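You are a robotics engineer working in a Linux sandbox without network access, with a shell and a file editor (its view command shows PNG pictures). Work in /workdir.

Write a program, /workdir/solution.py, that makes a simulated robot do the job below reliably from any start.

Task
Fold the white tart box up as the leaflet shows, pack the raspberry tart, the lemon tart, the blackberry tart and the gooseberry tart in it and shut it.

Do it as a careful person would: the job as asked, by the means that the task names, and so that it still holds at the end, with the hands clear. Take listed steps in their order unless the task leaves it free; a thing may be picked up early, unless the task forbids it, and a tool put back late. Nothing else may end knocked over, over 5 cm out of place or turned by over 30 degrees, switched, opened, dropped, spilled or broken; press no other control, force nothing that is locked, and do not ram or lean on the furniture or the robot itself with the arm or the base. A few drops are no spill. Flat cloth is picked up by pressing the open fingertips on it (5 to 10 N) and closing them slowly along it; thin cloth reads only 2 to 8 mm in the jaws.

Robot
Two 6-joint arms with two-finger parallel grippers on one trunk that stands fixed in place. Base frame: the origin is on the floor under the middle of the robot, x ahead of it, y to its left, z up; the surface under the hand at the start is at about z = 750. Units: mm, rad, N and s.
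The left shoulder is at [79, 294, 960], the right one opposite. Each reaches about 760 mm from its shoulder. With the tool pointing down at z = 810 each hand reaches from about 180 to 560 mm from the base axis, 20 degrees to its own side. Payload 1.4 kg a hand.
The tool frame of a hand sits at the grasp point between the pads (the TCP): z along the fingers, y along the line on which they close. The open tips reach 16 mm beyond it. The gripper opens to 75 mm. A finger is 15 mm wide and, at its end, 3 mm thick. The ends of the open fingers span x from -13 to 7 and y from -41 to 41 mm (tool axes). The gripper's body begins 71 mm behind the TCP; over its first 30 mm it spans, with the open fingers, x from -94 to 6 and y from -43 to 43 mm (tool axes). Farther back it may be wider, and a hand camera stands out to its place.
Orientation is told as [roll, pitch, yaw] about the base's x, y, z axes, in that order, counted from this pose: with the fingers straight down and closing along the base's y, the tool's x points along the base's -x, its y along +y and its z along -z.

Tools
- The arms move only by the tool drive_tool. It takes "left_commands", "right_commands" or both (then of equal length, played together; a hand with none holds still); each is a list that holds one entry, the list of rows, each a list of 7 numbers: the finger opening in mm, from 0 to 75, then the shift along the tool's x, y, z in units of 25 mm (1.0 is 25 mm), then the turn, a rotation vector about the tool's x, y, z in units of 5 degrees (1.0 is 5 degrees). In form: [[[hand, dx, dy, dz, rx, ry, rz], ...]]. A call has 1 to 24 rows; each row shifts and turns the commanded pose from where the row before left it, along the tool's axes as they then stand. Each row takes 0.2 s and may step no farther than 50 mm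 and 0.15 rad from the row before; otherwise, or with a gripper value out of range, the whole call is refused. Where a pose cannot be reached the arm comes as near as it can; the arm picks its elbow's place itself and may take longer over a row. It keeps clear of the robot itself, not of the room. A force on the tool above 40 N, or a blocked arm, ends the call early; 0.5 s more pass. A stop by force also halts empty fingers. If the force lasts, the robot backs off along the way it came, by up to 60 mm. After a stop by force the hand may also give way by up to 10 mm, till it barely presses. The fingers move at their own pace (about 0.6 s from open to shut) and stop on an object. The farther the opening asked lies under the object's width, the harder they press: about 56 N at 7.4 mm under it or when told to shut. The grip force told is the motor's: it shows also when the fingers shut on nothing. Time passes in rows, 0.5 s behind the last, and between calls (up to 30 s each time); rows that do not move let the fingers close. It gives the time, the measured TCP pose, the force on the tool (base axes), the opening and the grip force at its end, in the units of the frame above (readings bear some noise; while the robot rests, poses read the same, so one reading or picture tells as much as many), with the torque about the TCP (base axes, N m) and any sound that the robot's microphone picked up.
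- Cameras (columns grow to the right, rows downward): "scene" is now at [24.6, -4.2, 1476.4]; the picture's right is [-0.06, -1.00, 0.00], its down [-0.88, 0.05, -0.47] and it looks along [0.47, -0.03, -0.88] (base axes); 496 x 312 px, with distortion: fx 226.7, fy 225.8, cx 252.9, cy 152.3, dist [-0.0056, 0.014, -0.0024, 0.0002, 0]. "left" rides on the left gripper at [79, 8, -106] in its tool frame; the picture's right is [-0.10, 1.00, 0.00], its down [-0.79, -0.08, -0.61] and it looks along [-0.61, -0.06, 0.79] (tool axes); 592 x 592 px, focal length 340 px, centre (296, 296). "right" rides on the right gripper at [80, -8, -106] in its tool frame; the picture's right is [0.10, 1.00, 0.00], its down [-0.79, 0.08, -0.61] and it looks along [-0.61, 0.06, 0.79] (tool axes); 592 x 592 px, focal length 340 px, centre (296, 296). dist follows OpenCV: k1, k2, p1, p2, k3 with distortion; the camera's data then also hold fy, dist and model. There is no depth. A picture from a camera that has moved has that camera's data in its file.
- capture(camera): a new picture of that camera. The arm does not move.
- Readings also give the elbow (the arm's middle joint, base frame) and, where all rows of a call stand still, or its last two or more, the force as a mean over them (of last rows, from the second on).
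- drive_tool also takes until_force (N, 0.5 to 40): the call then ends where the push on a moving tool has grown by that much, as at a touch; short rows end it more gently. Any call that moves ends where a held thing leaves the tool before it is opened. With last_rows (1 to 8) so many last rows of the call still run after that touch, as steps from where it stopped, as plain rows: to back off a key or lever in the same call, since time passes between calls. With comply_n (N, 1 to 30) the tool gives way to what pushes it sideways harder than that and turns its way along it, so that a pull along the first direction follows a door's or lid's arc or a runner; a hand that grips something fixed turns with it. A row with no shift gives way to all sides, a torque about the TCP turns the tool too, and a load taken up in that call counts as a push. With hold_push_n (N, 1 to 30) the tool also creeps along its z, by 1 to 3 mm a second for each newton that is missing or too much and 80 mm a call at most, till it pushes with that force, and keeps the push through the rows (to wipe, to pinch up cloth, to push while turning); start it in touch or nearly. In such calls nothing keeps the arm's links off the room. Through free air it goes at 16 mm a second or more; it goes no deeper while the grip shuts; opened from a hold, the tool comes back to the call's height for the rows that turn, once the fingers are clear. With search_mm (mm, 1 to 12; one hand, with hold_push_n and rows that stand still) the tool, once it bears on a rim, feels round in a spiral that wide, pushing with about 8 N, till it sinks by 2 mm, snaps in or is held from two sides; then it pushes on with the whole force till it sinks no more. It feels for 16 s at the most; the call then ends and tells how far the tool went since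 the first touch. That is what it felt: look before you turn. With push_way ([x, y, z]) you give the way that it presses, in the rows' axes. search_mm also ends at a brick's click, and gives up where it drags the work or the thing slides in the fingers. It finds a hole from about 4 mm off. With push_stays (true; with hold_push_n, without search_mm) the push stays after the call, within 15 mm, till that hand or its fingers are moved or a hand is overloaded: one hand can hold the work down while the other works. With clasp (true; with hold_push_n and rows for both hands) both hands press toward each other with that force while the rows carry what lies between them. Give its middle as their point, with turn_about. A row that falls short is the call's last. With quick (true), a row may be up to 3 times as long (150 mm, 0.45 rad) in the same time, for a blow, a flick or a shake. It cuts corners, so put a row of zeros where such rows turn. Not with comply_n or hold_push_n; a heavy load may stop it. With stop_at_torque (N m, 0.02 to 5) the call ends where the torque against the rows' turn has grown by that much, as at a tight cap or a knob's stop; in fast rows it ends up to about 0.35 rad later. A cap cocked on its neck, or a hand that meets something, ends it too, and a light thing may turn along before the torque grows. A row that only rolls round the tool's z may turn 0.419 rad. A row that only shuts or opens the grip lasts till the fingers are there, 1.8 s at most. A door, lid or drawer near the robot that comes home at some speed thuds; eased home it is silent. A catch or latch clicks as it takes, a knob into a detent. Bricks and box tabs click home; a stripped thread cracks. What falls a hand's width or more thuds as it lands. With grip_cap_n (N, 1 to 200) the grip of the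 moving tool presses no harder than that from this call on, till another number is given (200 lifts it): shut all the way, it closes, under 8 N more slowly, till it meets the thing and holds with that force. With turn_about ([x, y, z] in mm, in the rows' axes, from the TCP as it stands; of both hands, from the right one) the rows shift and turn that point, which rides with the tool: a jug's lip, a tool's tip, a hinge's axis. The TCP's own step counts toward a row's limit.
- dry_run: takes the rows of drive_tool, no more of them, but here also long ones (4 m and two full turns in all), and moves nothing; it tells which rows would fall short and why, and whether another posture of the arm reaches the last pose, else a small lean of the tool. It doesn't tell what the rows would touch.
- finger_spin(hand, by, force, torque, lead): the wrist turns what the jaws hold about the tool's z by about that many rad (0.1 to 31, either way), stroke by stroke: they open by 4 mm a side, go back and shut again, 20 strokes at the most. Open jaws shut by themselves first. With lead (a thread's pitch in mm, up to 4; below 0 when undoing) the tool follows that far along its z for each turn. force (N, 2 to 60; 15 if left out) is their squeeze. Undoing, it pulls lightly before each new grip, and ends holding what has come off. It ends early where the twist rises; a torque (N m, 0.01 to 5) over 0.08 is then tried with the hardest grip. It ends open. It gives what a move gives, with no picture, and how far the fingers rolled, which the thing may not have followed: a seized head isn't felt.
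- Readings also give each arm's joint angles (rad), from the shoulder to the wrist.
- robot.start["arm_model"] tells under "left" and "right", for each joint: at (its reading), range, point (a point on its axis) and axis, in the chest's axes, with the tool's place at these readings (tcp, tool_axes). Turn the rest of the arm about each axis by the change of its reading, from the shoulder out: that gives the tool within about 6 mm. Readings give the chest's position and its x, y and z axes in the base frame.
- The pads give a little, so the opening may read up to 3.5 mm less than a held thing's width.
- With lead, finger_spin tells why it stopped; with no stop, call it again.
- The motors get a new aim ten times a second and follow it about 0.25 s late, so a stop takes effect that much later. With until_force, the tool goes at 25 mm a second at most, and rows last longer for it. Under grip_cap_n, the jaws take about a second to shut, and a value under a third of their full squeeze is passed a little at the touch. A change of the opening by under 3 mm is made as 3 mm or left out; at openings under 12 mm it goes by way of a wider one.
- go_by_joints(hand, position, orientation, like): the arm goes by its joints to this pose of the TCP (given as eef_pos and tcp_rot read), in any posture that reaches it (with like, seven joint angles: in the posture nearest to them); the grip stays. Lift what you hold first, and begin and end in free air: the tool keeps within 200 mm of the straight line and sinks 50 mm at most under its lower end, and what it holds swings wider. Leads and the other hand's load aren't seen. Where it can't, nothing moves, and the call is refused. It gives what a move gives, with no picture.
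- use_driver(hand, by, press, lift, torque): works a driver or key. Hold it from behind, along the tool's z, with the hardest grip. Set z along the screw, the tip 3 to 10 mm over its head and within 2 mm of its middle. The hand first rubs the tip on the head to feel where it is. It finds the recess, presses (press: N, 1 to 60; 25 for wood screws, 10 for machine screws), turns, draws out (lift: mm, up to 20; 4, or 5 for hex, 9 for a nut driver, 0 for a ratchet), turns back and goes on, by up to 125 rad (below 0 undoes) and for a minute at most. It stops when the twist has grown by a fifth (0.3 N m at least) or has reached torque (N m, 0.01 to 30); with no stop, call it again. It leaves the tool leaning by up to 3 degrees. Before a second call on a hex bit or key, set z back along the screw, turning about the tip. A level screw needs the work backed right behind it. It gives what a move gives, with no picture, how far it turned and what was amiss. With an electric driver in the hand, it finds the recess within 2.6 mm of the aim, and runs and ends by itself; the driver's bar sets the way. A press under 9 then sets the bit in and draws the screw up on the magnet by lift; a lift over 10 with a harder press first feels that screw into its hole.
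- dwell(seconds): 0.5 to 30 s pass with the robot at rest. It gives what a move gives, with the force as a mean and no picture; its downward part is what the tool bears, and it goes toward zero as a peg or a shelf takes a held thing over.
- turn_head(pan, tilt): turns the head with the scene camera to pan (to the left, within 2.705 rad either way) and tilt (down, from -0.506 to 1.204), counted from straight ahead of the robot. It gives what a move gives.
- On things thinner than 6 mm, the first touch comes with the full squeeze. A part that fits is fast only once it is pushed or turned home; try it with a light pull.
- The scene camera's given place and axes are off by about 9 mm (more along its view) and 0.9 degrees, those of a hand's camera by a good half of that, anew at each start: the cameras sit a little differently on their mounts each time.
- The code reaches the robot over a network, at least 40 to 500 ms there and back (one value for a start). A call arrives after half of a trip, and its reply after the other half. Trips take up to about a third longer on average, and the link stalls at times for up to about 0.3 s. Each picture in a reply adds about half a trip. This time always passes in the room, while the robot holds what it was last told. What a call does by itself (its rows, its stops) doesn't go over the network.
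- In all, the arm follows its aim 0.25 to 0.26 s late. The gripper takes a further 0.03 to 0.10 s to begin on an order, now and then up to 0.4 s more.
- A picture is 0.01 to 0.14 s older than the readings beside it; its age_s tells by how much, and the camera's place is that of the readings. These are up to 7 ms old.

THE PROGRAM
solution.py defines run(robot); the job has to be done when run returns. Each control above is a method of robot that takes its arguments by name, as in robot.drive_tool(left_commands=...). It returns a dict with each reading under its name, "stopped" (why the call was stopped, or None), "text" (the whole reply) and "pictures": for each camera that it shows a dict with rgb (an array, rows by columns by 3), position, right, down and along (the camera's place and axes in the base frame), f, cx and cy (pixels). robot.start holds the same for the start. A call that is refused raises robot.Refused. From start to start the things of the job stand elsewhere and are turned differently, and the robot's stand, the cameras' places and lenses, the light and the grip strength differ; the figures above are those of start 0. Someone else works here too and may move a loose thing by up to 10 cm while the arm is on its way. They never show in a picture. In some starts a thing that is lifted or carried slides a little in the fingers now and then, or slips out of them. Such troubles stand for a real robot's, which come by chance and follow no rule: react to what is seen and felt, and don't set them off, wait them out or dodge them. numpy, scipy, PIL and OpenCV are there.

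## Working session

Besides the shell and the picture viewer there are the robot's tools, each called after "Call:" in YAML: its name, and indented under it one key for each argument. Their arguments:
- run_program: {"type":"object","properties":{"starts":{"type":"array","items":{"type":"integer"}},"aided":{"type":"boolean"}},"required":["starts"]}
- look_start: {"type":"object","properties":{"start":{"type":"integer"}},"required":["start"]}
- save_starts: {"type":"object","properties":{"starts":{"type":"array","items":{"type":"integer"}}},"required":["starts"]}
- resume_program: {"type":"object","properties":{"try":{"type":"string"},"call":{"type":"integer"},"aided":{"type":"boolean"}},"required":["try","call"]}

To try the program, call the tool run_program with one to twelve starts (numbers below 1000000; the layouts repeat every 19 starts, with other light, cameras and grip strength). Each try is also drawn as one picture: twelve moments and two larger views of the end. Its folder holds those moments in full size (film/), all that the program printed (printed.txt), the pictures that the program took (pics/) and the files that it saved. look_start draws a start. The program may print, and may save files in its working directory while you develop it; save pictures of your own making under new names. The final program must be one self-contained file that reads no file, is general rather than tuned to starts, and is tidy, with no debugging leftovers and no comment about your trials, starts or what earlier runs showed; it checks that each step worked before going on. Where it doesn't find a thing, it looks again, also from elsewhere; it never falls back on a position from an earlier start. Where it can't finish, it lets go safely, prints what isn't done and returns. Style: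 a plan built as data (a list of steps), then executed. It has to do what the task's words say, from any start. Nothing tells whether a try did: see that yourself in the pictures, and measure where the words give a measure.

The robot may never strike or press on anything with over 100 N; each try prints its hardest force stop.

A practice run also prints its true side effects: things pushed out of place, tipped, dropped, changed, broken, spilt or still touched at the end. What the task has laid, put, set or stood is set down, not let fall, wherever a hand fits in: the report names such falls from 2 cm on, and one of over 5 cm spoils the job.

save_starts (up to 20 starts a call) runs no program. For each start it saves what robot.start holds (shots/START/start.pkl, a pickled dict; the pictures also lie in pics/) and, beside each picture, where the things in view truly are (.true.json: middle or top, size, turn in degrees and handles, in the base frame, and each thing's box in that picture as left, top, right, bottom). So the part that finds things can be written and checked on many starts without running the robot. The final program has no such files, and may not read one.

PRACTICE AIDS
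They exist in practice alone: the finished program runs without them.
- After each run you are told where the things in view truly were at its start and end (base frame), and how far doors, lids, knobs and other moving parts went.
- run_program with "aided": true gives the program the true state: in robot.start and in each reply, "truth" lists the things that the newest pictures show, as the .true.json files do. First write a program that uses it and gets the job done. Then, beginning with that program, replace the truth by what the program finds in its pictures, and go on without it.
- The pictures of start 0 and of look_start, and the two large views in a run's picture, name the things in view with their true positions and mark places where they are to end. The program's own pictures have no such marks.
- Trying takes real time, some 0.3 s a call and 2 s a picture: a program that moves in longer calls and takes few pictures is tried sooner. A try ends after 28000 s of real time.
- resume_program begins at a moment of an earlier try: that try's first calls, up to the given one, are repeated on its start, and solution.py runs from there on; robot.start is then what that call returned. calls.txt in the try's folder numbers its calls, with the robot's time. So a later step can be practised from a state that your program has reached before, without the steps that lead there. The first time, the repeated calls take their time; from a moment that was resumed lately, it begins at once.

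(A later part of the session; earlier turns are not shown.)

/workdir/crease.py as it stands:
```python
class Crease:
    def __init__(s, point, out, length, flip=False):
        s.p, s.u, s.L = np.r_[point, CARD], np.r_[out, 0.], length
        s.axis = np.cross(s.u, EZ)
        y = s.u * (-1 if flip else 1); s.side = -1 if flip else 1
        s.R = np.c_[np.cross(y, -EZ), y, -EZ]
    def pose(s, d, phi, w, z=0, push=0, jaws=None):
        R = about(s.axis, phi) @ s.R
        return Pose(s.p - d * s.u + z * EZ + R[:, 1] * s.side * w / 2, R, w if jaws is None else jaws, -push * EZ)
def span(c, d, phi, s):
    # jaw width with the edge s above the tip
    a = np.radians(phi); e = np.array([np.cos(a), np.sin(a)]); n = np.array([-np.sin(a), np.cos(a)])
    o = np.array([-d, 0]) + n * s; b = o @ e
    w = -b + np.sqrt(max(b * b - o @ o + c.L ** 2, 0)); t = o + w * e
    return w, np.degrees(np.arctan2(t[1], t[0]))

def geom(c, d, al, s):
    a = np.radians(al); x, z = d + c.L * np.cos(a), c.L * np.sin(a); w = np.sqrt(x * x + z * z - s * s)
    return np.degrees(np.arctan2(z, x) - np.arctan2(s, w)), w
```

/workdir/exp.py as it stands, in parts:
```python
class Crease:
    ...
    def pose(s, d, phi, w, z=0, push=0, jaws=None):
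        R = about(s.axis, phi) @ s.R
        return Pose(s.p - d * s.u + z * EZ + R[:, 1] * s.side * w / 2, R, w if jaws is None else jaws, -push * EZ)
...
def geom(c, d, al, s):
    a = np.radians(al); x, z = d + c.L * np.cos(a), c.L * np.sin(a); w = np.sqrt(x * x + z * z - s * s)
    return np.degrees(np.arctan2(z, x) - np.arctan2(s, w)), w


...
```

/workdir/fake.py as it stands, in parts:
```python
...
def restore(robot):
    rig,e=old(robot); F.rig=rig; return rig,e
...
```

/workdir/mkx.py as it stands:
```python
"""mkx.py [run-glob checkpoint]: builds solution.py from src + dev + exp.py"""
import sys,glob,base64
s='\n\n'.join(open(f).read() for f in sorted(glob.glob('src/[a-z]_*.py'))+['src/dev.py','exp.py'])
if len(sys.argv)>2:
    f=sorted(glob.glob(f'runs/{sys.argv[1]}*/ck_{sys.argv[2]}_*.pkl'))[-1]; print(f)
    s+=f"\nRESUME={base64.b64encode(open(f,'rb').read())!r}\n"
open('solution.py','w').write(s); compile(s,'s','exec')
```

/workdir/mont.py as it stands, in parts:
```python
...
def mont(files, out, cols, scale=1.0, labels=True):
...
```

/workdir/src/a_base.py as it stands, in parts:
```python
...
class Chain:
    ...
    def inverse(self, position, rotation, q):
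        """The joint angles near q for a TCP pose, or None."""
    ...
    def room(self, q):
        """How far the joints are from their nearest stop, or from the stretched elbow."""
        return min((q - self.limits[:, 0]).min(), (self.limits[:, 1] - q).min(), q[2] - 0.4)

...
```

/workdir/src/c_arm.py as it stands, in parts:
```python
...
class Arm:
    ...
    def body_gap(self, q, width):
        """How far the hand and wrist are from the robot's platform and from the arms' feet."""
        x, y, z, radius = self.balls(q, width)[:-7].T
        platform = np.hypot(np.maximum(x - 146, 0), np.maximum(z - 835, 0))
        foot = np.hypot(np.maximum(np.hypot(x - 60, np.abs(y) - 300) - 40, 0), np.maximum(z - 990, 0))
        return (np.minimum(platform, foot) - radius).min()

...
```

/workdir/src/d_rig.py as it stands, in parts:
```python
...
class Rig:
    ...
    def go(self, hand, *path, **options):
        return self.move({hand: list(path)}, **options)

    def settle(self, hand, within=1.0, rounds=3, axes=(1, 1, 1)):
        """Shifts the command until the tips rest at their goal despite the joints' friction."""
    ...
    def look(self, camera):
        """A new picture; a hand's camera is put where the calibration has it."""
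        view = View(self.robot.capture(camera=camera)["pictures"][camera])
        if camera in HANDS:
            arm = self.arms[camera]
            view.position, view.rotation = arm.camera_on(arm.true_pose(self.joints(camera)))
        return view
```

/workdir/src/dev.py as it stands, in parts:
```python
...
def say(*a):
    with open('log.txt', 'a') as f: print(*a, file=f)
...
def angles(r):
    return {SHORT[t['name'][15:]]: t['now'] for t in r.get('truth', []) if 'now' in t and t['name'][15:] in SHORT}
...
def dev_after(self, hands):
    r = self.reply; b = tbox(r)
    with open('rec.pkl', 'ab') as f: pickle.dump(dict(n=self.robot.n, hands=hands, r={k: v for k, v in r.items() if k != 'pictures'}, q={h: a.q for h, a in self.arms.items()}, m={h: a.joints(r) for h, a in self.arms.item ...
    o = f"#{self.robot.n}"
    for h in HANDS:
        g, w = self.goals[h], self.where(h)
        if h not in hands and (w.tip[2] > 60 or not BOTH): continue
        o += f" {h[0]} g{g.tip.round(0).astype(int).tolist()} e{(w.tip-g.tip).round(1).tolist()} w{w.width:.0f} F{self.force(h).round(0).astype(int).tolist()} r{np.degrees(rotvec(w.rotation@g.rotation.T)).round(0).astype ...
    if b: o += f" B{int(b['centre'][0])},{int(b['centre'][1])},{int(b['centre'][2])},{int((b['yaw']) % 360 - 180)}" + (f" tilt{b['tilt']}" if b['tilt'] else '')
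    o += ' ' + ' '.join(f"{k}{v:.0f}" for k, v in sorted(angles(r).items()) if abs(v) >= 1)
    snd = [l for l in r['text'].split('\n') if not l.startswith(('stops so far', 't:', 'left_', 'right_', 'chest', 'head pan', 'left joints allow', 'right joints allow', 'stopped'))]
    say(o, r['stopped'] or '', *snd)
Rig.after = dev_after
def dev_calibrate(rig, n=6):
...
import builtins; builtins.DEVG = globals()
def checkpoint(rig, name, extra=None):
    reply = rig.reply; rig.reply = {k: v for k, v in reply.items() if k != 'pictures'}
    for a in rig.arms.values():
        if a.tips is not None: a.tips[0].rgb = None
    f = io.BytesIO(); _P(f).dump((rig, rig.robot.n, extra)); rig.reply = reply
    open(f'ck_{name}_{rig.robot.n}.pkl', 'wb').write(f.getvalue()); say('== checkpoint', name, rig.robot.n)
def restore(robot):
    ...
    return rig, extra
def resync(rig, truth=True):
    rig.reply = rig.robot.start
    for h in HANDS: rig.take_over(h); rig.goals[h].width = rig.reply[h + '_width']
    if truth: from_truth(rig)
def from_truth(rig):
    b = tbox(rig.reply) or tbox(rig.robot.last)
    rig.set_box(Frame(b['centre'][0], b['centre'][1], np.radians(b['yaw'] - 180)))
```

```bash
cd /workdir && ./lg 50
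```

```text
/workdir/runs/026_start14
#37 r g[103,0,28] e[-1.7,0.1,-4.4] w74 F[-5,-2,1] r[0,1,0] M[1,-3,-6] G0 B345,-205,752,-18 FS13 
#38 r g[103,0,10] e[-9.2,-3.2,-1.6] w74 F[-1,-1,4] r[-1,2,0] M[-3,-3,-5] G0 B345,-205,752,-18 FS7 
#39 r g[103,0,10] e[-4.3,-1.1,-2.9] w74 F[-6,-3,3] r[-1,2,0] M[-1,-9,-5] G0 B350,-203,753,-18 tilt1 FS6 
#40 r g[103,0,10] e[-0.9,-1.0,-2.8] w74 F[-6,-2,4] r[-1,2,0] M[1,-10,-5] G0 B354,-202,753,-19 tilt1 FS6 
#41 r g[103,0,10] e[-0.8,-1.1,-2.8] w74 F[-5,-3,2] r[-1,2,0] M[-5,-12,-4] G0 B354,-202,753,-19 tilt1 FS6 
#42 r g[103,0,3] e[-0.1,-1.2,-0.5] w74 F[-4,1,28] r[-2,2,0] M[16,-103,8] G0 B354,-202,757,-19 tilt4 BW1 FS4 
#43 r g[100,0,3] e[8.1,-1.3,-1.3] w57 F[1,1,26] r[-2,1,0] M[16,-37,-4] G6 B354,-202,751,-19  
#44 r g[97,0,12] e[1.1,0.2,-5.0] w40 F[3,-1,22] r[-1,3,2] M[12,33,8] G0 B354,-202,751,-19 FS8 
#45 r g[91,0,20] e[-10.0,2.3,-14.5] w1 F[4,1,12] r[0,6,3] M[3,-10,6] G0 B352,-201,751,-19 FS8 
#46 r g[82,0,24] e[-11.1,1.9,-19.0] w0 F[5,-1,12] r[-1,8,3] M[10,-7,7] G0 B345,-200,751,-18 FS8 
#47 r g[89,0,33] e[4.6,2.1,-0.3] w73 F[2,0,21] r[-1,1,1] M[6,3,-8] G0 B344,-200,751,-18 FS8 
#48 r g[103,0,53] e[9.8,2.8,-5.4] w74 F[-5,-3,0] r[0,0,0] M[-4,-3,-3] G0 B343,-200,752,-18 FS8 
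== checkpoint second 48
#49 r g[94,0,13] e[-1.7,-1.8,-0.4] w74 F[0,-1,2] r[-1,3,1] M[-7,-1,6] G0 B343,-200,752,-18 FS8 
#50 r g[94,0,13] e[2.3,1.9,-2.6] w74 F[-4,-4,2] r[-1,2,1] M[-5,0,6] G0 B343,-200,752,-18 FS8 
#51 r g[94,0,13] e[0.8,1.0,-3.6] w75 F[3,1,0] r[-1,2,1] M[1,3,2] G0 B343,-200,752,-18 FS7 
#52 r g[94,0,13] e[0.8,1.0,-3.6] w75 F[3,2,0] r[-1,2,1] M[3,2,3] G0 B343,-200,752,-18 FS7 
#53 r g[94,0,3] e[3.1,-0.1,-0.2] w74 F[-3,-1,28] r[-2,1,1] M[19,-105,18] G0 B343,-200,754,-18 tilt2 FS2 
#54 r g[96,0,3] e[6.2,-0.9,-1.2] w57 F[0,1,25] r[-1,1,1] M[4,-34,5] G6 B343,-200,751,-18  
#55 r g[74,0,25] e[-11.0,3.3,-18.5] w3 F[3,1,9] r[0,7,3] M[-3,-13,7] G0 B331,-196,751,-17 FS8 
#56 r g[56,2,0] e[0.0,0.0,0.0] w0 F[3,-3,16] r[0,0,0] M[63,74,28] G40 B330,-196,751,-17 FS8  right hand out of reach, approached as far as the arm can: row 6 (row 6: the arm would meet the robot's bod
    return self.move({hand: list(path)}, **options)
           ~~~~~~~~~^^^^^^^^^^^^^^^^^^^^^^^^^^^^^^^
  File "solution.py", line 500, in move
    raise Trouble(f"the {short[0]} arm is in the robot's own way")
<run_path>.Trouble: the right arm is in the robot's own way
```

```bash
cd /workdir && cat kfit.py | head -30; grep -o "right hand out of reach.*" runs/026*/log.txt | cut -c1-600; python3 - <<'E'
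import pickle,numpy as np
np.set_printoptions(linewidth=200,suppress=True,precision=1)
def recs(d):
    o=[];f=open(d+'/rec.pkl','rb')
    while 1:
        try:o.append(pickle.load(f))
        except EOFError:return o
for d in ('runs/025_start14','runs/026_start14'):
    R=recs(d);p=None
    for r in R:
        if 'right' in r['hands']:
            q,m=r['q']['right'],r['m']['right']
            if p is not None and abs(r['r']['right_contact_force'][2])<6: print(r['n'],'dq',((q-p)*1e3).round().astype(int),'err',((m-q)*1e3),'q',q.round(2).tolist())
            p=q
E
```

```text
import pickle,sys,glob,runpy,numpy as np
G=runpy.run_path('solution.py'); np.set_printoptions(precision=3,suppress=True,linewidth=200)
def recs(p):
    f=open(sorted(glob.glob(f'runs/{p}*/rec.pkl'))[-1],'rb'); o=[]
    while True:
        try:o.append(pickle.load(f))
        except EOFError: return o
st=pickle.load(open('shots/0/start.pkl','rb'))
if __name__=='__main__':
  R=recs('')
  for h in ('left','right'):
    ch=G['Chain'](st,h); D=[];T=[]
    for x in R:
        if h not in x['hands'] or x['r']['stopped']: continue
        q=x['m'][h]; p,r,pts,ax=ch.forward(q); F=np.array(x['r'][h+'_contact_force']); M=np.array(x['r'][h+'_ft_torque'])
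        T.append(np.cross(ax,p-pts)@F/1000+ax@M); D.append(q-x['q'][h])
    D=np.array(D);T=np.array(T)
    for j in range(6):
        k=np.polyfit(D[:,j],T[:,j],1); print(h,j,'k',k,'res',np.std(T[:,j]-np.polyval(k,D[:,j])).round(3),'range',D[:,j].min().round(3),D[:,j].max().round(3))
    print(np.c_[D,T][11:22])
right hand out of reach, approached as far as the arm can: row 6 (row 6: the arm would meet the robot's body; short by 4.0 mm and 0.122 rad)
3 dq [ 924  518 -297 -181  255 1922] err [  0.2  -2.3  -3.1 -11.6 -17.  -41. ] q [0.49, 0.39, 1.77, 1.01, 1.83, 1.49]
5 dq [ -803  -274   406  -333  -574 -1020] err [ 3.1 -7.8  8.2 -9.7 37.4 49.9] q [-0.31, 0.12, 2.18, 0.67, 1.25, 0.47]
7 dq [ 879  185 -249  182  581   -5] err [ -0.2  -1.3  -6.4 -11.5 -25.2   2.5] q [0.57, 0.3, 1.93, 0.85, 1.83, 0.46]
9 dq [ -47 -152   -2   21   42 -451] err [  0.9   5.4  -5.9  -7.7 -10.   30.3] q [0.52, 0.15, 1.93, 0.88, 1.88, 0.01]
11 dq [ -804  -610   530   -33  -535 -1032] err [ -2.6   0.9  -4.6 -15.8  30.   48.9] q [-0.29, -0.46, 2.46, 0.84, 1.34, -1.02]
13 dq [ 956  347 -237  149  376  -11] err [  1.3  -5.8   8.8 -15.1 -13.6  14.1] q [0.67, -0.11, 2.22, 0.99, 1.72, -1.03]
15 dq [-1105   -15  -151   195  -146   596] err [ -0.6  -4.2   9.3 -11.4   9.3 -14.6] q [-0.43, -0.13, 2.07, 1.19, 1.57, -0.43]
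29 dq [ 670  747 -692  -16  -26 -552] err [  1.6  -8.5   8.6 -13.9   7.2  27.3] q [0.24, 0.62, 1.38, 1.17, 1.54, -0.99]
30 dq [ -18  192   81 -206  -42  -19] err [  1.3 -11.1   6.8  12.9   8.   13.9] q [0.22, 0.81, 1.46, 0.96, 1.5, -1.01]
31 dq [  0  34  18 -51   0   0] err [  1.4   3.2 -11.4  10.9   4.8  11.7] q [0.22, 0.84, 1.48, 0.91, 1.5, -1.01]
36 dq [-220  -88 -528  839 -291  -32] err [ -3.1  -8.    5.7 -40.9  19.    6.4] q [0.33, 0.53, 1.97, 0.39, 1.76, -0.92]
38 dq [  0  36  18 -54   0   0] err [  3.6  13.2 -10.8  45.   -6.   -4.1] q [0.26, 0.75, 1.64, 0.78, 1.54, -0.99]
39 dq [ -4  21 -40  18   0  -4] err [ 5.7 10.3  0.3 35.4 -4.9  0. ] q [0.25, 0.77, 1.6, 0.8, 1.54, -1.0]
40 dq [ -2  10 -18   8   0  -2] err [ 3.  12.1 -3.7 39.5 -5.9  1.2] q [0.25, 0.78, 1.58, 0.8, 1.54, -1.0]
41 dq [ 1  3 -6  3  0  1] err [ 2.3  8.8  2.5 36.7 -5.8 -1.5] q [0.25, 0.78, 1.58, 0.81, 1.54, -1.0]
48 dq [-288  122 -942 1301 -466 -105] err [-0.  13.9  0.5 -6.6  3.4  1.5] q [0.25, 0.7, 1.53, 0.94, 1.54, -1.0]
49 dq [  25   45   99 -144    0   25] err [  1.6   7.3  -4.4  55.7 -11.  -21.4] q [0.28, 0.75, 1.62, 0.79, 1.54, -0.97]
50 dq [  1   6 -10   5   0   1] err [  2.6   8.9  -0.2  33.3 -11.  -20.5] q [0.28, 0.75, 1.61, 0.8, 1.54, -0.97]
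51 dq [ 0 -7 12 -6  0  0] err [  3.8  14.4  -5.2  35.4 -10.4 -20.3] q [0.28, 0.75, 1.63, 0.79, 1.54, -0.97]
52 dq [-1 -3  5 -2  0 -1] err [  4.5  17.2 -10.3  37.8 -10.4 -19.5] q [0.28, 0.74, 1.63, 0.79, 1.54, -0.97]
```

```bash
cd /workdir && cat mont.py; python3 mont.py v/a.png 3 1.3 shots/{16,8,6,3,15,1}/pics/000_scene.png
```

```text
import sys, cv2, numpy as np
def mont(files, out, cols, scale=1.0, labels=True):
    ims=[cv2.imread(f) if isinstance(f,str) else f for f in files]
    ims=[cv2.resize(i,None,fx=scale,fy=scale,interpolation=cv2.INTER_CUBIC if scale>1 else cv2.INTER_AREA) for i in ims]
    h=max(i.shape[0] for i in ims); w=max(i.shape[1] for i in ims)
    rows=(len(ims)+cols-1)//cols
    M=np.zeros((rows*h,cols*w,3),np.uint8)
    for k,i in enumerate(ims):
        M[k//cols*h:k//cols*h+i.shape[0],k%cols*w:k%cols*w+i.shape[1]]=i
        if labels and isinstance(files[k],str):
            cv2.putText(M,files[k][-26:],(k%cols*w+3,k//cols*h+14),0,0.45,(255,0,255),1)
    cv2.imwrite(out,M)
if __name__=='__main__':
    mont(sys.argv[4:],sys.argv[1],int(sys.argv[2]),float(sys.argv[3]))
```

View /workdir/v/a.png

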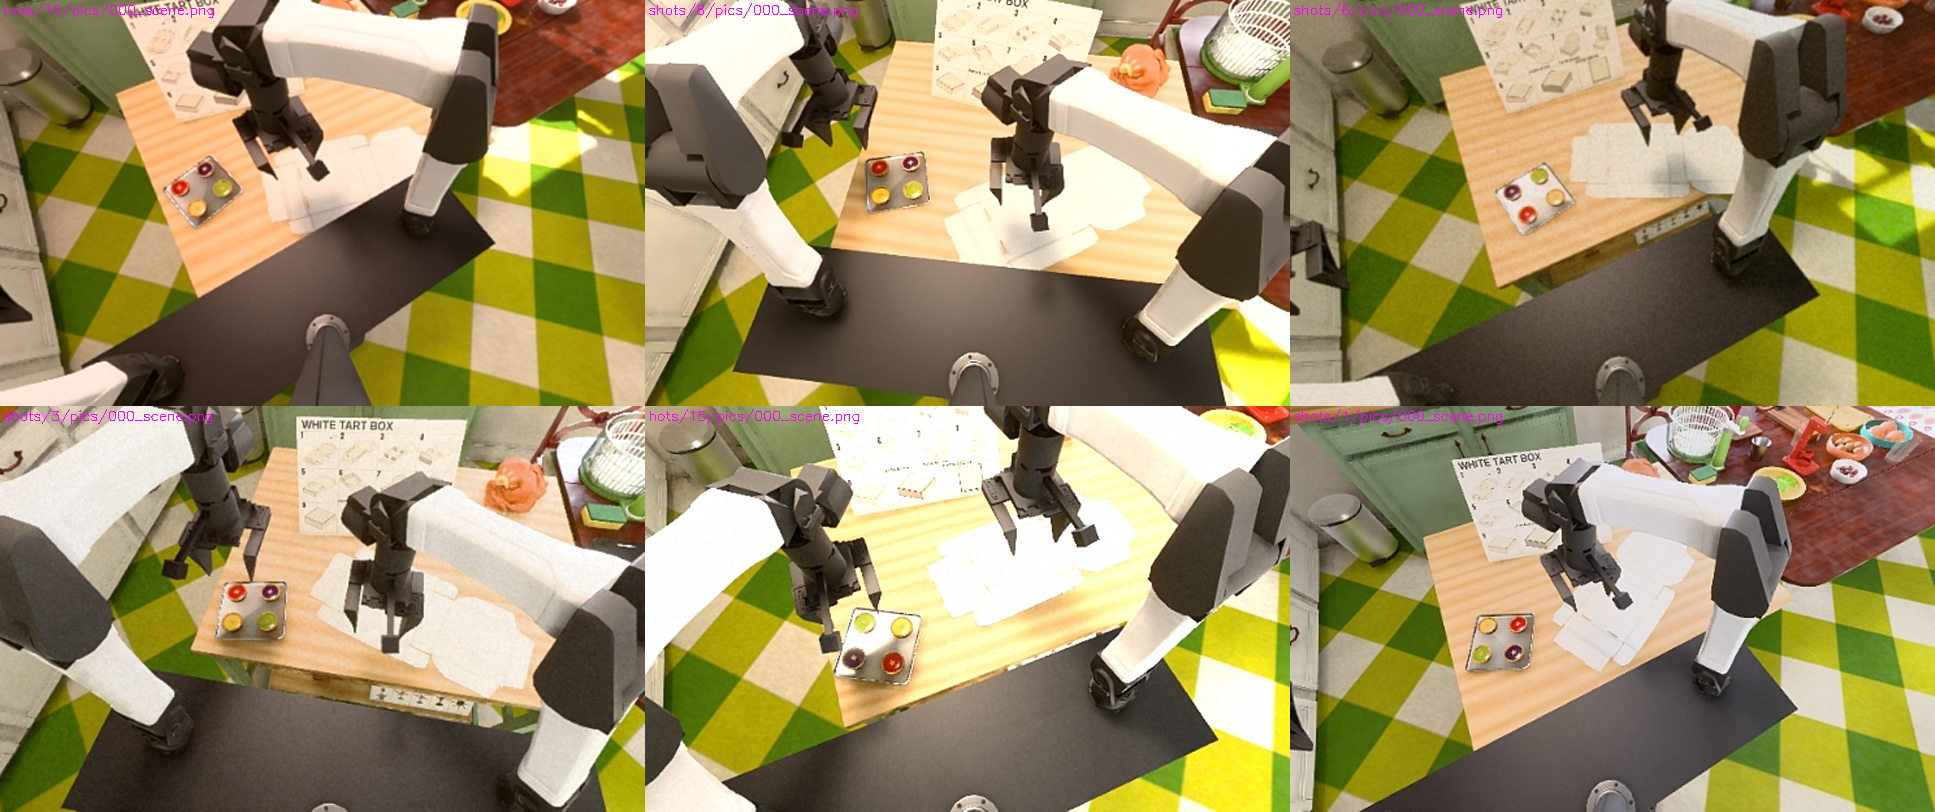

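```bash
cd /workdir && python3 - <<'E'
s=open('src/dev.py').read()
s=s.replace("    say(o, r['stopped'] or '', *snd)\n","    say(o, r['stopped'] or '', *snd); checkpoint(self, 'at', quiet=True)\n")
s=s.replace("def checkpoint(rig, name, extra=None):","def checkpoint(rig, name, extra=None, quiet=False):")
s=s.replace("open(f'ck_{name}_{rig.robot.n}.pkl', 'wb').write(f.getvalue()); say('== checkpoint', name, rig.robot.n)","os.makedirs('ck', exist_ok=True); open(f'ck_{name}_{rig.robot.n}.pkl', 'wb').write(f.getvalue())\n    if not quiet: say('== checkpoint', name, rig.robot.n)")
s=s.replace("os.makedirs('ck', exist_ok=True); ","")
s=s[:s.index('def resync')]+s[s.index('def from_truth'):]
open('src/dev.py','w').write(s)
s=open('mkx.py').read()
s=s.replace("f=sorted(glob.glob(f'runs/{sys.argv[1]}*/ck_{sys.argv[2]}_*.pkl'))[-1]","f=sorted(glob.glob(f'runs/{sys.argv[1]}*/ck_'+(f'at_{sys.argv[2]}.pkl' if sys.argv[2].isdigit() else f'{sys.argv[2]}_*.pkl')))[-1]")
open('mkx.py','w').write(s)
E
python3 mkx.py; cat > k6.py <<'E'
from kfit import *
g=G; arm=g['Arm'](st,'right'); ch=arm.chain; print(ch.limits.T, ch.points)
about,EX,EY,EZ,DOWN,TIP=[g[k] for k in 'about EX EY EZ DOWN TIP'.split()]
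def ok(tip,R,q):
    q=ch.inverse(tip-R@TIP,R,q)
    if q is None or ch.room(q)<0.1: return None
    return q if arm.body_gap(q,50)>28 else None
print('max roll toward outside (near panel), rows r, cols psi; (lean0, best lean)')
for r in (200,250,300,350,400):
  o=[]
  for psi in (0,15,30,45,60):
    res=[]
    for lam in (0,20,40,-20):
      best=-1
      for flip in (90,-90):
        az=np.radians(15); tip=np.array([60+r*np.cos(az),-300+r*np.sin(az),755]); B=about(EZ,15-psi)
        q=np.array([az,0.5,1.8,0.9,1.57,-flip/90*1.2])
        for phi in range(0,95,5):
            R=B@about(EY,phi)@about(EX,lam)@about(EZ,flip)@DOWN
            q=ok(tip,R,q)
            if q is None: break
            best=max(best,phi)
      res.append(best)
    o.append(str(res))
  print(r,*o)
E
python3 k6.py
```

```text
[[-2.583 -1.536  0.035 -1.536  0.035 -2.059]
 [ 3.019  2.059  3.054  1.536  3.107  2.059]] [[  59.98  -300.124  919.1  ]
 [  76.385 -288.731  960.   ]
 [ 158.507 -231.863 1204.4  ]
 [ 365.965  -88.346 1204.5  ]
 [ 398.774  -65.659 1130.7  ]
 [ 366.665  -88.147 1095.2  ]]
max roll toward outside (near panel), rows r, cols psi; (lean0, best lean)
200 [55, 55, 55, 55] [55, 60, 65, 50] [60, 65, 70, 50] [60, 65, -1, 50] [65, -1, -1, 55]
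250 [45, 45, 45, 45] [45, 50, 55, 40] [50, 55, 65, 40] [50, 60, 75, 40] [55, 65, 75, 45]
300 [35, 35, 35, 35] [40, 40, 45, 35] [40, 50, 55, 30] [40, 50, 70, 30] [50, 60, 75, 30]
350 [30, 30, 25, 30] [30, 35, 35, 25] [30, 40, 50, 20] [35, 45, 55, 15] [40, 55, 70, 15]
400 [20, 20, 15, 20] [25, 25, 30, 15] [20, 35, 45, 10] [25, 35, 50, 5] [30, 50, 70, 0]
```

```bash
cd /workdir && cat >> crease.py <<'E'
def load(rig,h,c):
    return (np.array(rig.reply[h+'_ft_torque'])@rig.box.rotation)@c.axis*-1
def nick(rig,h,c,N=19,S=11,d=20,top=26):
    t=-2.5
    rig.go(h, c.pose(d, t, 75, 25)); rig.go(h, c.pose(d, t, 75, 7), speed=6, rest=1); rig.settle(h,axes=(1,1,0))
    m0=load(rig,h,c)
    rig.go(h, c.pose(d, t, 75), c.pose(d, t, 75, 0, N), speed=3, rest=1)
    for _ in range(3):
        m=load(rig,h,c)-m0
        if 0.2<m<0.75: break
        t+=np.clip((0.5-m)/0.45,-2,2); rig.go(h,c.pose(d,t,75,0,N),rest=1)
    say('tilt',t)
    rig.go(h, c.pose(d, t, d+c.L, 0, N, 0), spin=99, speed=99, rest=5, grip_cap_n=S)
    w=rig.reply[h+'_width']; d=max(w-c.L,0)
    rig.go(h,*[c.pose(d, p, w-p/8, 0, N, 0) for p in np.linspace(t,top,5)[1:]],speed=99,spin=8)
    rig.go(h,c.pose(d,top,75,0,N),speed=99,rest=2); rig.go(h,c.pose(d,top,75,0,0),c.pose(d,top,75,15,0),c.pose(d,0,75,50,0))
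def pinch(rig,h,c,al,d,top,N=19,S=10,S2=None,hold=0):
    t=2; s=max(c.L*np.sin(np.radians(al))-3,0); w=geom(c,d,al,s)[1]; jaws=min(75,w+22)
    hover=lambda z,n=0: c.pose(d,t,w,z,n,jaws)
    rig.go(h, hover(s+20)); rig.go(h,hover(s+8),speed=6,rest=1); rig.settle(h,axes=(1,1,0),within=1.5)
    rig.go(h, hover(0), hover(0,N/2), speed=6)
    rig.go(h, c.pose(d,t,w,0,N,0), speed=99, rest=5, grip_cap_n=S)
    path=[]
    for a in np.arange(al+8,170,8):
        p,w=geom(c,d,a,s)
        if p>top or a>90+p: break
        path.append(c.pose(d,p,w,0,N,0)); last=p
    rig.go(h,*path,speed=99,spin=8)
    return last
def release(rig,h,c,d,p,N=19):
    rig.go(h,c.pose(d,p,75,0,N),speed=99,rest=2); rig.go(h,c.pose(d,p,75,0,0),c.pose(d,p,75,8,0),c.pose(d,p/2,75,35,0),c.pose(d,0,75,60,0))
E
cat crease.py > exp.py; cat >> exp.py <<'E'
def run(robot):
    rig, _ = restore(robot)
    h='right'; c=Crease([86.5, 0], [1, 0], 49, True); key='FS'
    al=lambda: angles(rig.reply)[key]
    rig.go('right',c.pose(21,0,75,120))
    nick(rig,h,c)
    if al()<7: return
    if robot.start: from_truth(rig)
    release(rig,h,c,15,pinch(rig,h,c,al(),15,42))
    if al()<20: return
    if robot.start: from_truth(rig)
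    d=28; p=pinch(rig,h,c,al(),d,42)
    rig.go(h,c.pose(d,42,15,0,19,0),speed=6,rest=3,grip_cap_n=20)
    rig.go(h,c.pose(d,45,10,0,19,0),speed=6,rest=3,grip_cap_n=40)
    rig.look('scene')
    release(rig,h,c,d,45)
E
python3 mkx.py 025 cal && python3 fake.py
```

```text
runs/025_start14/ck_cal_28.pkl
call 46 ['right'] gap 459 low -4
call 56 ['right'] gap 445 low -9
fake ok
```

Call:
resume_program:
  try: "025_start14"
  call: 28
  aided: true

```text
start 14: the program ran to its end; ended at 70 s after 16 calls; force stops 0; side effects: none; picture: runs/027_start14/film.png
truly, at the start (base frame, mm): white tart box middle [350.0, -206.0, 751.0], turned 161.0 degrees; raspberry tart middle [378.0, 179.0, 763.0], turned -114.0 degrees; white tart box inside top [349.0, -208.0, 753.0], turned 161.0 degrees; lemon tart middle [343.0, 100.0, 763.0], turned -114.0 degrees; blackberry tart middle [456.0, 145.0, 763.0], turned -114.0 degrees; gooseberry tart middle [422.0, 66.0, 763.0], turned -114.0 degrees; small baking sheet middle [400.0, 123.0, 755.0], turned -114.0 degrees; white tart box right front ear middle [284.0, -59.0, 751.0], turned to -0.0 degrees (shut 90.0, open 0.0); white tart box right side middle [245.0, -170.0, 751.0], turned to 0.0 degrees (shut 90.0, open 0.0); white tart box front wall middle [388.0, -96.0, 751.0], turned to -0.0 degrees (shut 90.0, open 0.0); white tart box wall top middle [397.0, -70.0, 751.0], turned to -0.0 degrees (shut 90.0, open 0.0); white tart box inner wall middle [406.0, -44.0, 751.0], turned to 0.0 degrees (shut 90.0, open 0.0); white tart box right back ear middle [207.0, -279.0, 751.0], turned to 0.0 degrees (shut 90.0, open 0.0); white tart box left front ear middle [493.0, -131.0, 751.0], turned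 to -0.0 degrees (shut 90.0, open 0.0); white tart box left side middle [455.0, -242.0, 751.0], turned to 0.0 degrees (shut 90.0, open 0.0); white tart box back wall middle [312.0, -316.0, 751.0], turned to -0.0 degrees (shut 90.0, open 0.0)
truly, at the end (base frame, mm): white tart box middle [354.0, -207.0, 752.0], turned 161.0 degrees; raspberry tart middle [378.0, 179.0, 763.0], turned -114.0 degrees; white tart box inside top [353.0, -209.0, 753.0], turned 161.0 degrees; lemon tart middle [343.0, 100.0, 763.0], turned -114.0 degrees; blackberry tart middle [456.0, 145.0, 763.0], turned -114.0 degrees; gooseberry tart middle [422.0, 66.0, 763.0], turned -114.0 degrees; white tart box left side middle [458.0, -244.0, 754.0], turned to 6.7 degrees (shut 90.0, open 0.0); white tart box left front ear middle [497.0, -133.0, 754.0], turned to 0.0 degrees (shut 90.0, open 0.0); white tart box left back ear middle [420.0, -353.0, 754.0], turned to 0.0 degrees (shut 90.0, open 0.0); white tart box front wall middle [392.0, -97.0, 752.0], turned to 0.0 degrees (shut 90.0, open 0.0); white tart box back wall middle [315.0, -317.0, 751.0], turned to -0.0 degrees (shut 90.0, open 0.0); white tart box wall top middle [401.0, -71.0, 752.0], turned to -0.0 degrees (shut 90.0, open 0.0); white tart box inner wall middle [411.0, -45.0, 752.0], turned to -0.0 degrees (shut 90.0, open 0.0); white tart box right side middle [249.0, -170.0, 752.0], turned to 0.0 degrees (shut 90.0, open 0.0); white tart box left lid wing middle [373.0, -458.0, 752.0], turned to 0.0 degrees (shut 90.0, open 0.0); white tart box right front ear middle [288.0, -60.0, 752.0], turned to 0.0 degrees (shut 90.0, open 0.0)
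truly, parts that move: white tart box right front ear turns from 90 (shut) to 0 (open) degrees: -0 at the start, -0 to -0 on the way, 0 at the end; white tart box right side turns from 90 (shut) to 0 (open) degrees: 0 at the start, 0 to 0 on the way, 0 at the end; white tart box front wall turns from 90 (shut) to 0 (open) degrees: -0 at the start, -0 to -0 on the way, 0 at the end; white tart box wall top turns from 90 (shut) to 0 (open) degrees: -0 at the start, -0 to -0 on the way, -0 at the end; white tart box inner wall turns from 90 (shut) to 0 (open) degrees: 0 at the start, 0 to 0 on the way, -0 at the end; white tart box right back ear turns from 90 (shut) to 0 (open) degrees: 0 at the start, 0 to 0 on the way, 0 at the end; white tart box left front ear turns from 90 (shut) to 0 (open) degrees: -0 at the start, -0 to -0 on the way, 0 at the end; white tart box left side turns from 90 (shut) to 0 (open) degrees: 0 at the start, 0 to 8.9 on the way, 6.7 at the end
```

```bash
cd /workdir && ./lg 50
```

```text
/workdir/runs/027_start14
#29 r g[103,0,123] e[1.1,0.2,1.2] w75 F[-4,-3,-1] r[0,-1,-1] M[-5,-1,-3] G0 B350,-206,751,-19  
#30 r g[104,0,26] e[-3.3,-2.6,3.8] w75 F[-1,0,2] r[-1,0,-1] M[-10,1,-3] G0 B350,-206,751,-19  
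#31 r g[104,0,8] e[0.2,-0.5,2.2] w75 F[-1,1,2] r[0,0,-1] M[-9,3,-2] G0 B350,-206,751,-19  
#32 r g[104,0,1] e[1.0,1.7,0.7] w75 F[2,1,25] r[0,0,0] M[-10,76,-7] G0 B350,-206,751,-19  
tilt -2.5
#33 r g[101,0,1] e[0.3,1.7,-0.2] w67 F[3,1,24] r[1,0,0] M[-8,66,-4] G14 B351,-206,751,-19  
#34 r g[97,0,17] e[-7.7,1.1,-4.5] w45 F[-1,0,26] r[1,3,1] M[5,33,4] G0 B352,-206,751,-19 FS9 
#35 r g[102,0,19] e[-0.4,0.6,-0.6] w74 F[-1,0,25] r[0,0,1] M[-4,43,-5] G0 B352,-207,751,-19 FS9 
#36 r g[106,0,53] e[9.1,1.8,2.1] w75 F[-5,-3,1] r[1,-3,-1] M[-2,-7,-4] G0 B352,-207,752,-19 FS9 
#37 r g[103,0,29] e[-4.5,-0.7,2.5] w75 F[-1,-1,2] r[0,1,0] M[2,5,2] G0 B352,-207,752,-19 FS9 
#38 r g[103,0,17] e[2.1,1.6,1.7] w75 F[0,0,3] r[0,0,0] M[4,7,-4] G0 B352,-207,752,-19 FS9 
#39 r g[103,0,17] e[-0.2,-0.7,-0.2] w75 F[3,1,0] r[0,1,0] M[2,3,-4] G0 B352,-207,752,-19 FS9 
#40 r g[103,0,4] e[-0.7,-0.7,0.3] w75 F[-4,-1,10] r[1,0,0] M[-7,14,3] G0 B352,-207,751,-19 FS3 
#41 r g[103,0,4] e[-8.9,-0.7,-0.7] w52 F[-2,0,26] r[1,2,0] M[2,9,-5] G6 B352,-207,751,-19  
#42 r g[94,0,22] e[-16.7,-1.9,-13.4] w20 F[-7,1,26] r[-1,6,2] M[15,11,12] G0 B353,-207,751,-19 FS7 
#43 r g[100,0,27] e[-4.1,-2.0,-3.2] w73 F[-3,0,25] r[-1,1,1] M[6,38,-1] G0 B353,-207,751,-19 FS7 
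#44 r g[109,0,63] e[5.6,1.1,1.6] w74 F[-5,-3,1] r[1,-2,-1] M[0,-5,-5] G0 B354,-207,752,-19 FS7 
```

```bash
cd /workdir && cat crease.py > exp.py; cat >> exp.py <<'E'
def run(robot):
    rig, _ = restore(robot)
    h='right'; c=Crease([86.5, 0], [1, 0], 49, True); key='FS'
    d=18; w=67; N=19
    rig.look(h)
    for p in (0,3,6,9,12,16,20,25,30):
        rig.go(h,c.pose(d, p, w-p/8, 0, N, 0),speed=99,spin=8)
        if p in (3,9,16): rig.look(h)
        if robot.start and rig.reply['right_width']<50: break
E
python3 mkx.py 027 33 && python3 fake.py
```

```text
runs/027_start14/ck_at_33.pkl
fake ok
```

Call:
resume_program:
  try: "027_start14"
  call: 33
  aided: true

```text
start 14: the program ran to its end; ended at 61 s after 13 calls; force stops 0; side effects: tart box is still touched; tart box left side is still touched; picture: runs/028_start14/film.png
truly, at the start (base frame, mm): white tart box middle [350.0, -206.0, 751.0], turned 161.0 degrees; raspberry tart middle [378.0, 179.0, 763.0], turned -114.0 degrees; white tart box inside top [349.0, -208.0, 753.0], turned 161.0 degrees; lemon tart middle [343.0, 100.0, 763.0], turned -114.0 degrees; blackberry tart middle [456.0, 145.0, 763.0], turned -114.0 degrees; gooseberry tart middle [422.0, 66.0, 763.0], turned -114.0 degrees; small baking sheet middle [400.0, 123.0, 755.0], turned -114.0 degrees; white tart box right front ear middle [284.0, -59.0, 751.0], turned to -0.0 degrees (shut 90.0, open 0.0); white tart box right side middle [245.0, -170.0, 751.0], turned to 0.0 degrees (shut 90.0, open 0.0); white tart box front wall middle [388.0, -96.0, 751.0], turned to -0.0 degrees (shut 90.0, open 0.0); white tart box wall top middle [397.0, -70.0, 751.0], turned to -0.0 degrees (shut 90.0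, open 0.0); white tart box inner wall middle [406.0, -44.0, 751.0], turned to 0.0 degrees (shut 90.0, open 0.0); white tart box right back ear middle [207.0, -279.0, 751.0], turned to 0.0 degrees (shut 90.0, open 0.0); white tart box left front ear middle [493.0, -131.0, 751.0], turned to -0.0 degrees (shut 90.0, open 0.0); white tart box left side middle [455.0, -242.0, 751.0], turned to 0.0 degrees (shut 90.0, open 0.0); white tart box back wall middle [312.0, -316.0, 751.0], turned to -0.0 degrees (shut 90.0, open 0.0)
truly, at the end (base frame, mm): white tart box middle [351.0, -206.0, 751.0], turned 161.0 degrees; raspberry tart middle [378.0, 179.0, 763.0], turned -114.0 degrees; white tart box inside top [351.0, -208.0, 753.0], turned 161.0 degrees; lemon tart middle [343.0, 100.0, 763.0], turned -114.0 degrees; blackberry tart middle [456.0, 145.0, 763.0], turned -114.0 degrees; gooseberry tart middle [422.0, 66.0, 763.0], turned -114.0 degrees; white tart box left side middle [450.0, -241.0, 768.0], turned to 42.1 degrees (shut 90.0, open 0.0); white tart box left front ear middle [489.0, -130.0, 768.0], turned to -0.0 degrees (shut 90.0, open 0.0); white tart box left back ear middle [412.0, -350.0, 768.0], turned to 0.0 degrees (shut 90.0, open 0.0); white tart box front wall middle [389.0, -97.0, 752.0], turned to 0.0 degrees (shut 90.0, open 0.0); white tart box back wall middle [313.0, -316.0, 752.0], turned to 0.0 degrees (shut 90.0, open 0.0); white tart box wall top middle [398.0, -70.0, 752.0], turned to -0.0 degrees (shut 90.0, open 0.0); white tart box inner wall middle [407.0, -44.0, 752.0], turned to -0.0 degrees (shut 90.0, open 0.0); white tart box right side middle [246.0, -170.0, 752.0], turned to 0.0 degrees (shut 90.0, open 0.0); white tart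 box right front ear middle [285.0, -59.0, 752.0], turned to -0.0 degrees (shut 90.0, open 0.0); white tart box right back ear middle [209.0, -279.0, 752.0], turned to 0.0 degrees (shut 90.0, open 0.0)
truly, parts that move: white tart box right front ear turns from 90 (shut) to 0 (open) degrees: -0 at the start, -0 to -0 on the way, -0 at the end; white tart box right side turns from 90 (shut) to 0 (open) degrees: 0 at the start, 0 to 0 on the way, 0 at the end; white tart box front wall turns from 90 (shut) to 0 (open) degrees: -0 at the start, -0 to -0 on the way, 0 at the end; white tart box wall top turns from 90 (shut) to 0 (open) degrees: -0 at the start, -0 to -0 on the way, -0 at the end; white tart box inner wall turns from 90 (shut) to 0 (open) degrees: 0 at the start, 0 to 0 on the way, -0 at the end; white tart box right back ear turns from 90 (shut) to 0 (open) degrees: 0 at the start, 0 to 0 on the way, 0 at the end; white tart box left front ear turns from 90 (shut) to 0 (open) degrees: -0 at the start, -0 to -0 on the way, -0 at the end; white tart box left side turns from 90 (shut) to 0 (open) degrees: 0 at the start, 0 to 42.1 on the way, 42.1 at the end
```

```bash
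cd /workdir && ./lg 50; cat > crop.py <<'E'
import sys,glob,cv2
from mont import mont
n,x0,y0,x1,y1=map(int,sys.argv[1:6]); sc=float(sys.argv[6])
d=sorted(glob.glob('runs/*'))[-1]; fs=sorted(glob.glob(d+'/pics/*t.png'))[-n:]
mont([cv2.imread(f)[y0:y1,x0:x1] for f in fs],'v/a.png',int(sys.argv[7]) if len(sys.argv)>7 else 2,sc)
E
python3 crop.py 4 140 200 460 340 2.2
```

```text
/workdir/runs/028_start14
#35 r g[102,0,3] e[-1.3,2.3,-0.8] w67 F[4,0,24] r[1,1,0] M[0,80,-9] G14 B351,-206,751,-19 FS2 
#36 r g[102,0,5] e[-1.6,2.2,-0.9] w67 F[5,1,25] r[1,1,0] M[-7,86,-19] G13 B351,-206,751,-19 FS6 
#38 r g[101,0,6] e[-1.5,2.6,-0.5] w67 F[6,1,24] r[1,1,0] M[-5,92,-13] G12 B351,-206,751,-19 FS10 
#39 r g[101,0,8] e[-1.1,2.5,-0.5] w66 F[5,0,25] r[1,1,0] M[1,90,-21] G10 B351,-206,751,-19 FS15 
#41 r g[101,0,10] e[-0.8,2.5,-0.6] w66 F[5,0,26] r[1,1,0] M[5,95,-17] G9 B351,-206,751,-19 FS18 
#42 r g[100,0,12] e[-0.3,2.0,-0.6] w64 F[2,-1,28] r[1,1,0] M[5,74,-17] G13 B351,-206,751,-19 FS24 
#44 r g[99,0,14] e[-1.2,1.3,-1.3] w64 F[3,1,27] r[1,1,1] M[4,79,-18] G9 B351,-206,751,-19 FS30 
#45 r g[97,0,16] e[-0.8,1.5,-0.8] w62 F[4,1,26] r[1,1,1] M[11,70,-17] G10 B351,-206,751,-19 FS36 
#46 r g[96,0,19] e[0.1,1.8,-1.1] w60 F[2,-3,24] r[1,1,1] M[18,41,-10] G8 B351,-206,751,-19 FS42 
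```

View /workdir/v/a.png

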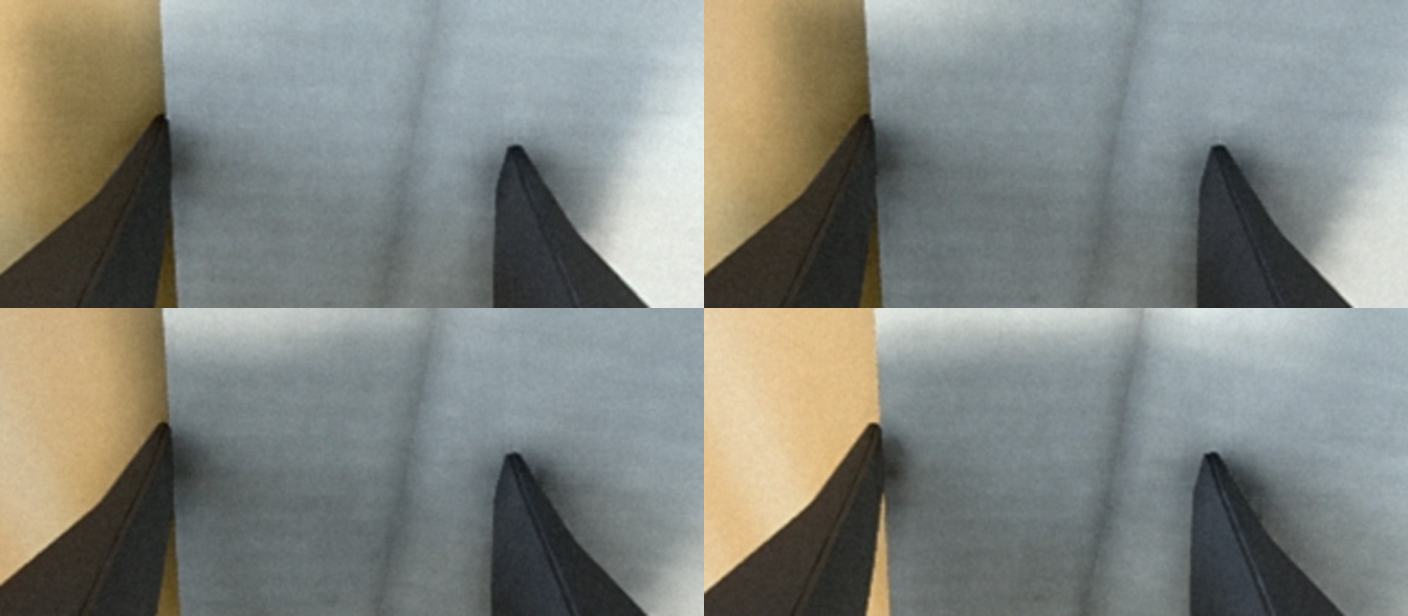

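```bash
cd /workdir
python3 - <<'E'
s=open('/workdir/crease.py').read()
s=s.replace("jaws=min(75,w+22)","jaws=75").replace("hover=lambda z,n=0: c.pose(d,t,w,z,n,jaws)","hover=lambda z,n=0: c.pose(d,t,75,z,n)")
s=s.replace("np.arange(al+8,170,8)","np.arange(al+3,170,3)").replace("rig.go(h, c.pose(d,t,w,0,N,0), speed=99, rest=5, grip_cap_n=S)","rig.go(h, c.pose(d,t,w,0,N,0), speed=4, rest=5, grip_cap_n=S)")
s=s.replace("for p in np.linspace(t,top,5)[1:]],speed=99,spin=8)","for p in np.linspace(t,top,5)[1:]],speed=99,spin=2)").replace("w-p/8","w-p*p/130")
open('/workdir/crease.py','w').write(s)
E
cat crease.py > exp.py; cat >> exp.py <<'E'
def run(robot):
    rig, _ = restore(robot)
    h='right'; c=Crease([86.5, 0], [1, 0], 49, True); key='FS'
    al=lambda: angles(rig.reply)[key]
    d=18; N=19
    rig.go(h,*[c.pose(d,*geom(c,d,a,0),0,N,0) for a in np.arange(44,62,2)],speed=99,rest=5)
    release(rig,h,c,d,44)
    if al()<20: return
    if robot.start: from_truth(rig)
    d=22; p=pinch(rig,h,c,al(),d,45,S=12)
    rig.go(h,c.pose(d,45,20,0,19,0),speed=2,rest=3,grip_cap_n=16)
    rig.go(h,c.pose(d,50,12,0,19,0),speed=2,rest=3,grip_cap_n=30)
    rig.go(h,c.pose(d,55,8,0,19,0),speed=2,rest=3,grip_cap_n=50)
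    rig.look(h)
    release(rig,h,c,d,45)
E
python3 mkx.py 028 46 && python3 fake.py
```

```text
runs/028_start14/ck_at_46.pkl
call 49 ['right'] gap 451 low -9
call 60 ['right'] gap 448 low -10
fake ok
```

Call:
resume_program:
  try: "028_start14"
  call: 46
  aided: true

```text
start 14: the program ran to its end; ended at 93 s after 15 calls; force stops 1, the hardest at 46 N; side effects: none; picture: runs/029_start14/film.png
truly, at the start (base frame, mm): white tart box middle [350.0, -206.0, 751.0], turned 161.0 degrees; raspberry tart middle [378.0, 179.0, 763.0], turned -114.0 degrees; white tart box inside top [349.0, -208.0, 753.0], turned 161.0 degrees; lemon tart middle [343.0, 100.0, 763.0], turned -114.0 degrees; blackberry tart middle [456.0, 145.0, 763.0], turned -114.0 degrees; gooseberry tart middle [422.0, 66.0, 763.0], turned -114.0 degrees; small baking sheet middle [400.0, 123.0, 755.0], turned -114.0 degrees; white tart box right front ear middle [284.0, -59.0, 751.0], turned to -0.0 degrees (shut 90.0, open 0.0); white tart box right side middle [245.0, -170.0, 751.0], turned to 0.0 degrees (shut 90.0, open 0.0); white tart box front wall middle [388.0, -96.0, 751.0], turned to -0.0 degrees (shut 90.0, open 0.0); white tart box wall top middle [397.0, -70.0, 751.0], turned to -0.0 degrees (shut 90.0, open 0.0); white tart box inner wall middle [406.0, -44.0, 751.0], turned to 0.0 degrees (shut 90.0, open 0.0); white tart box right back ear middle [207.0, -279.0, 751.0], turned to 0.0 degrees (shut 90.0, open 0.0); white tart box left front ear middle [493.0, -131.0, 751.0], turned to -0.0 degrees (shut 90.0, open 0.0); white tart box left side middle [455.0, -242.0, 751.0], turned to 0.0 degrees (shut 90.0, open 0.0); white tart box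 back wall middle [312.0, -316.0, 751.0], turned to -0.0 degrees (shut 90.0, open 0.0)
truly, at the end (base frame, mm): white tart box middle [355.0, -212.0, 752.0], turned 163.0 degrees; raspberry tart middle [378.0, 179.0, 763.0], turned -114.0 degrees; white tart box inside top [354.0, -214.0, 753.0], turned 163.0 degrees; lemon tart middle [343.0, 100.0, 763.0], turned -114.0 degrees; blackberry tart middle [456.0, 145.0, 763.0], turned -114.0 degrees; gooseberry tart middle [422.0, 66.0, 763.0], turned -114.0 degrees; white tart box left side middle [446.0, -240.0, 775.0], turned to 68.9 degrees (shut 90.0, open 0.0); white tart box left back ear middle [413.0, -351.0, 774.0], turned to -1.0 degrees (shut 90.0, open 0.0); white tart box left front ear middle [481.0, -128.0, 774.0], turned to -1.0 degrees (shut 90.0, open 0.0); white tart box front wall middle [389.0, -101.0, 752.0], turned to 0.0 degrees (shut 90.0, open 0.0); white tart box back wall middle [321.0, -324.0, 752.0], turned to -0.1 degrees (shut 90.0, open 0.0); white tart box wall top middle [397.0, -74.0, 752.0], turned to 0.0 degrees (shut 90.0, open 0.0); white tart box inner wall middle [405.0, -48.0, 752.0], turned to 0.0 degrees (shut 90.0, open 0.0); white tart box right side middle [249.0, -180.0, 752.0], turned to 1.3 degrees (shut 90.0, open 0.0); white tart box right back ear middle [215.0, -291.0, 753.0], turned to 1.3 degrees (shut 90.0, open 0.0); white tart box right front ear middle [283.0, -68.0, 752.0], turned to 0.1 degrees (shut 90.0, open 0.0)
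truly, parts that move: white tart box right front ear turns from 90 (shut) to 0 (open) degrees: -0 at the start, -0 to 0.2 on the way, 0.1 at the end; white tart box right side turns from 90 (shut) to 0 (open) degrees: 0 at the start, 0 to 1.3 on the way, 1.3 at the end; white tart box front wall turns from 90 (shut) to 0 (open) degrees: -0 at the start, -0 to 0.3 on the way, 0 at the end; white tart box wall top turns from 90 (shut) to 0 (open) degrees: -0 at the start, -0 to -0 on the way, 0 at the end; white tart box inner wall turns from 90 (shut) to 0 (open) degrees: 0 at the start, 0 to 0 on the way, 0 at the end; white tart box right back ear turns from 90 (shut) to 0 (open) degrees: 0 at the start, 0 to 1.3 on the way, 1.3 at the end; white tart box left front ear turns from 90 (shut) to 0 (open) degrees: -0 at the start, -2 to -0 on the way, -1 at the end; white tart box left side turns from 90 (shut) to 0 (open) degrees: 0 at the start, 0 to 137.6 on the way, 68.9 at the end
```

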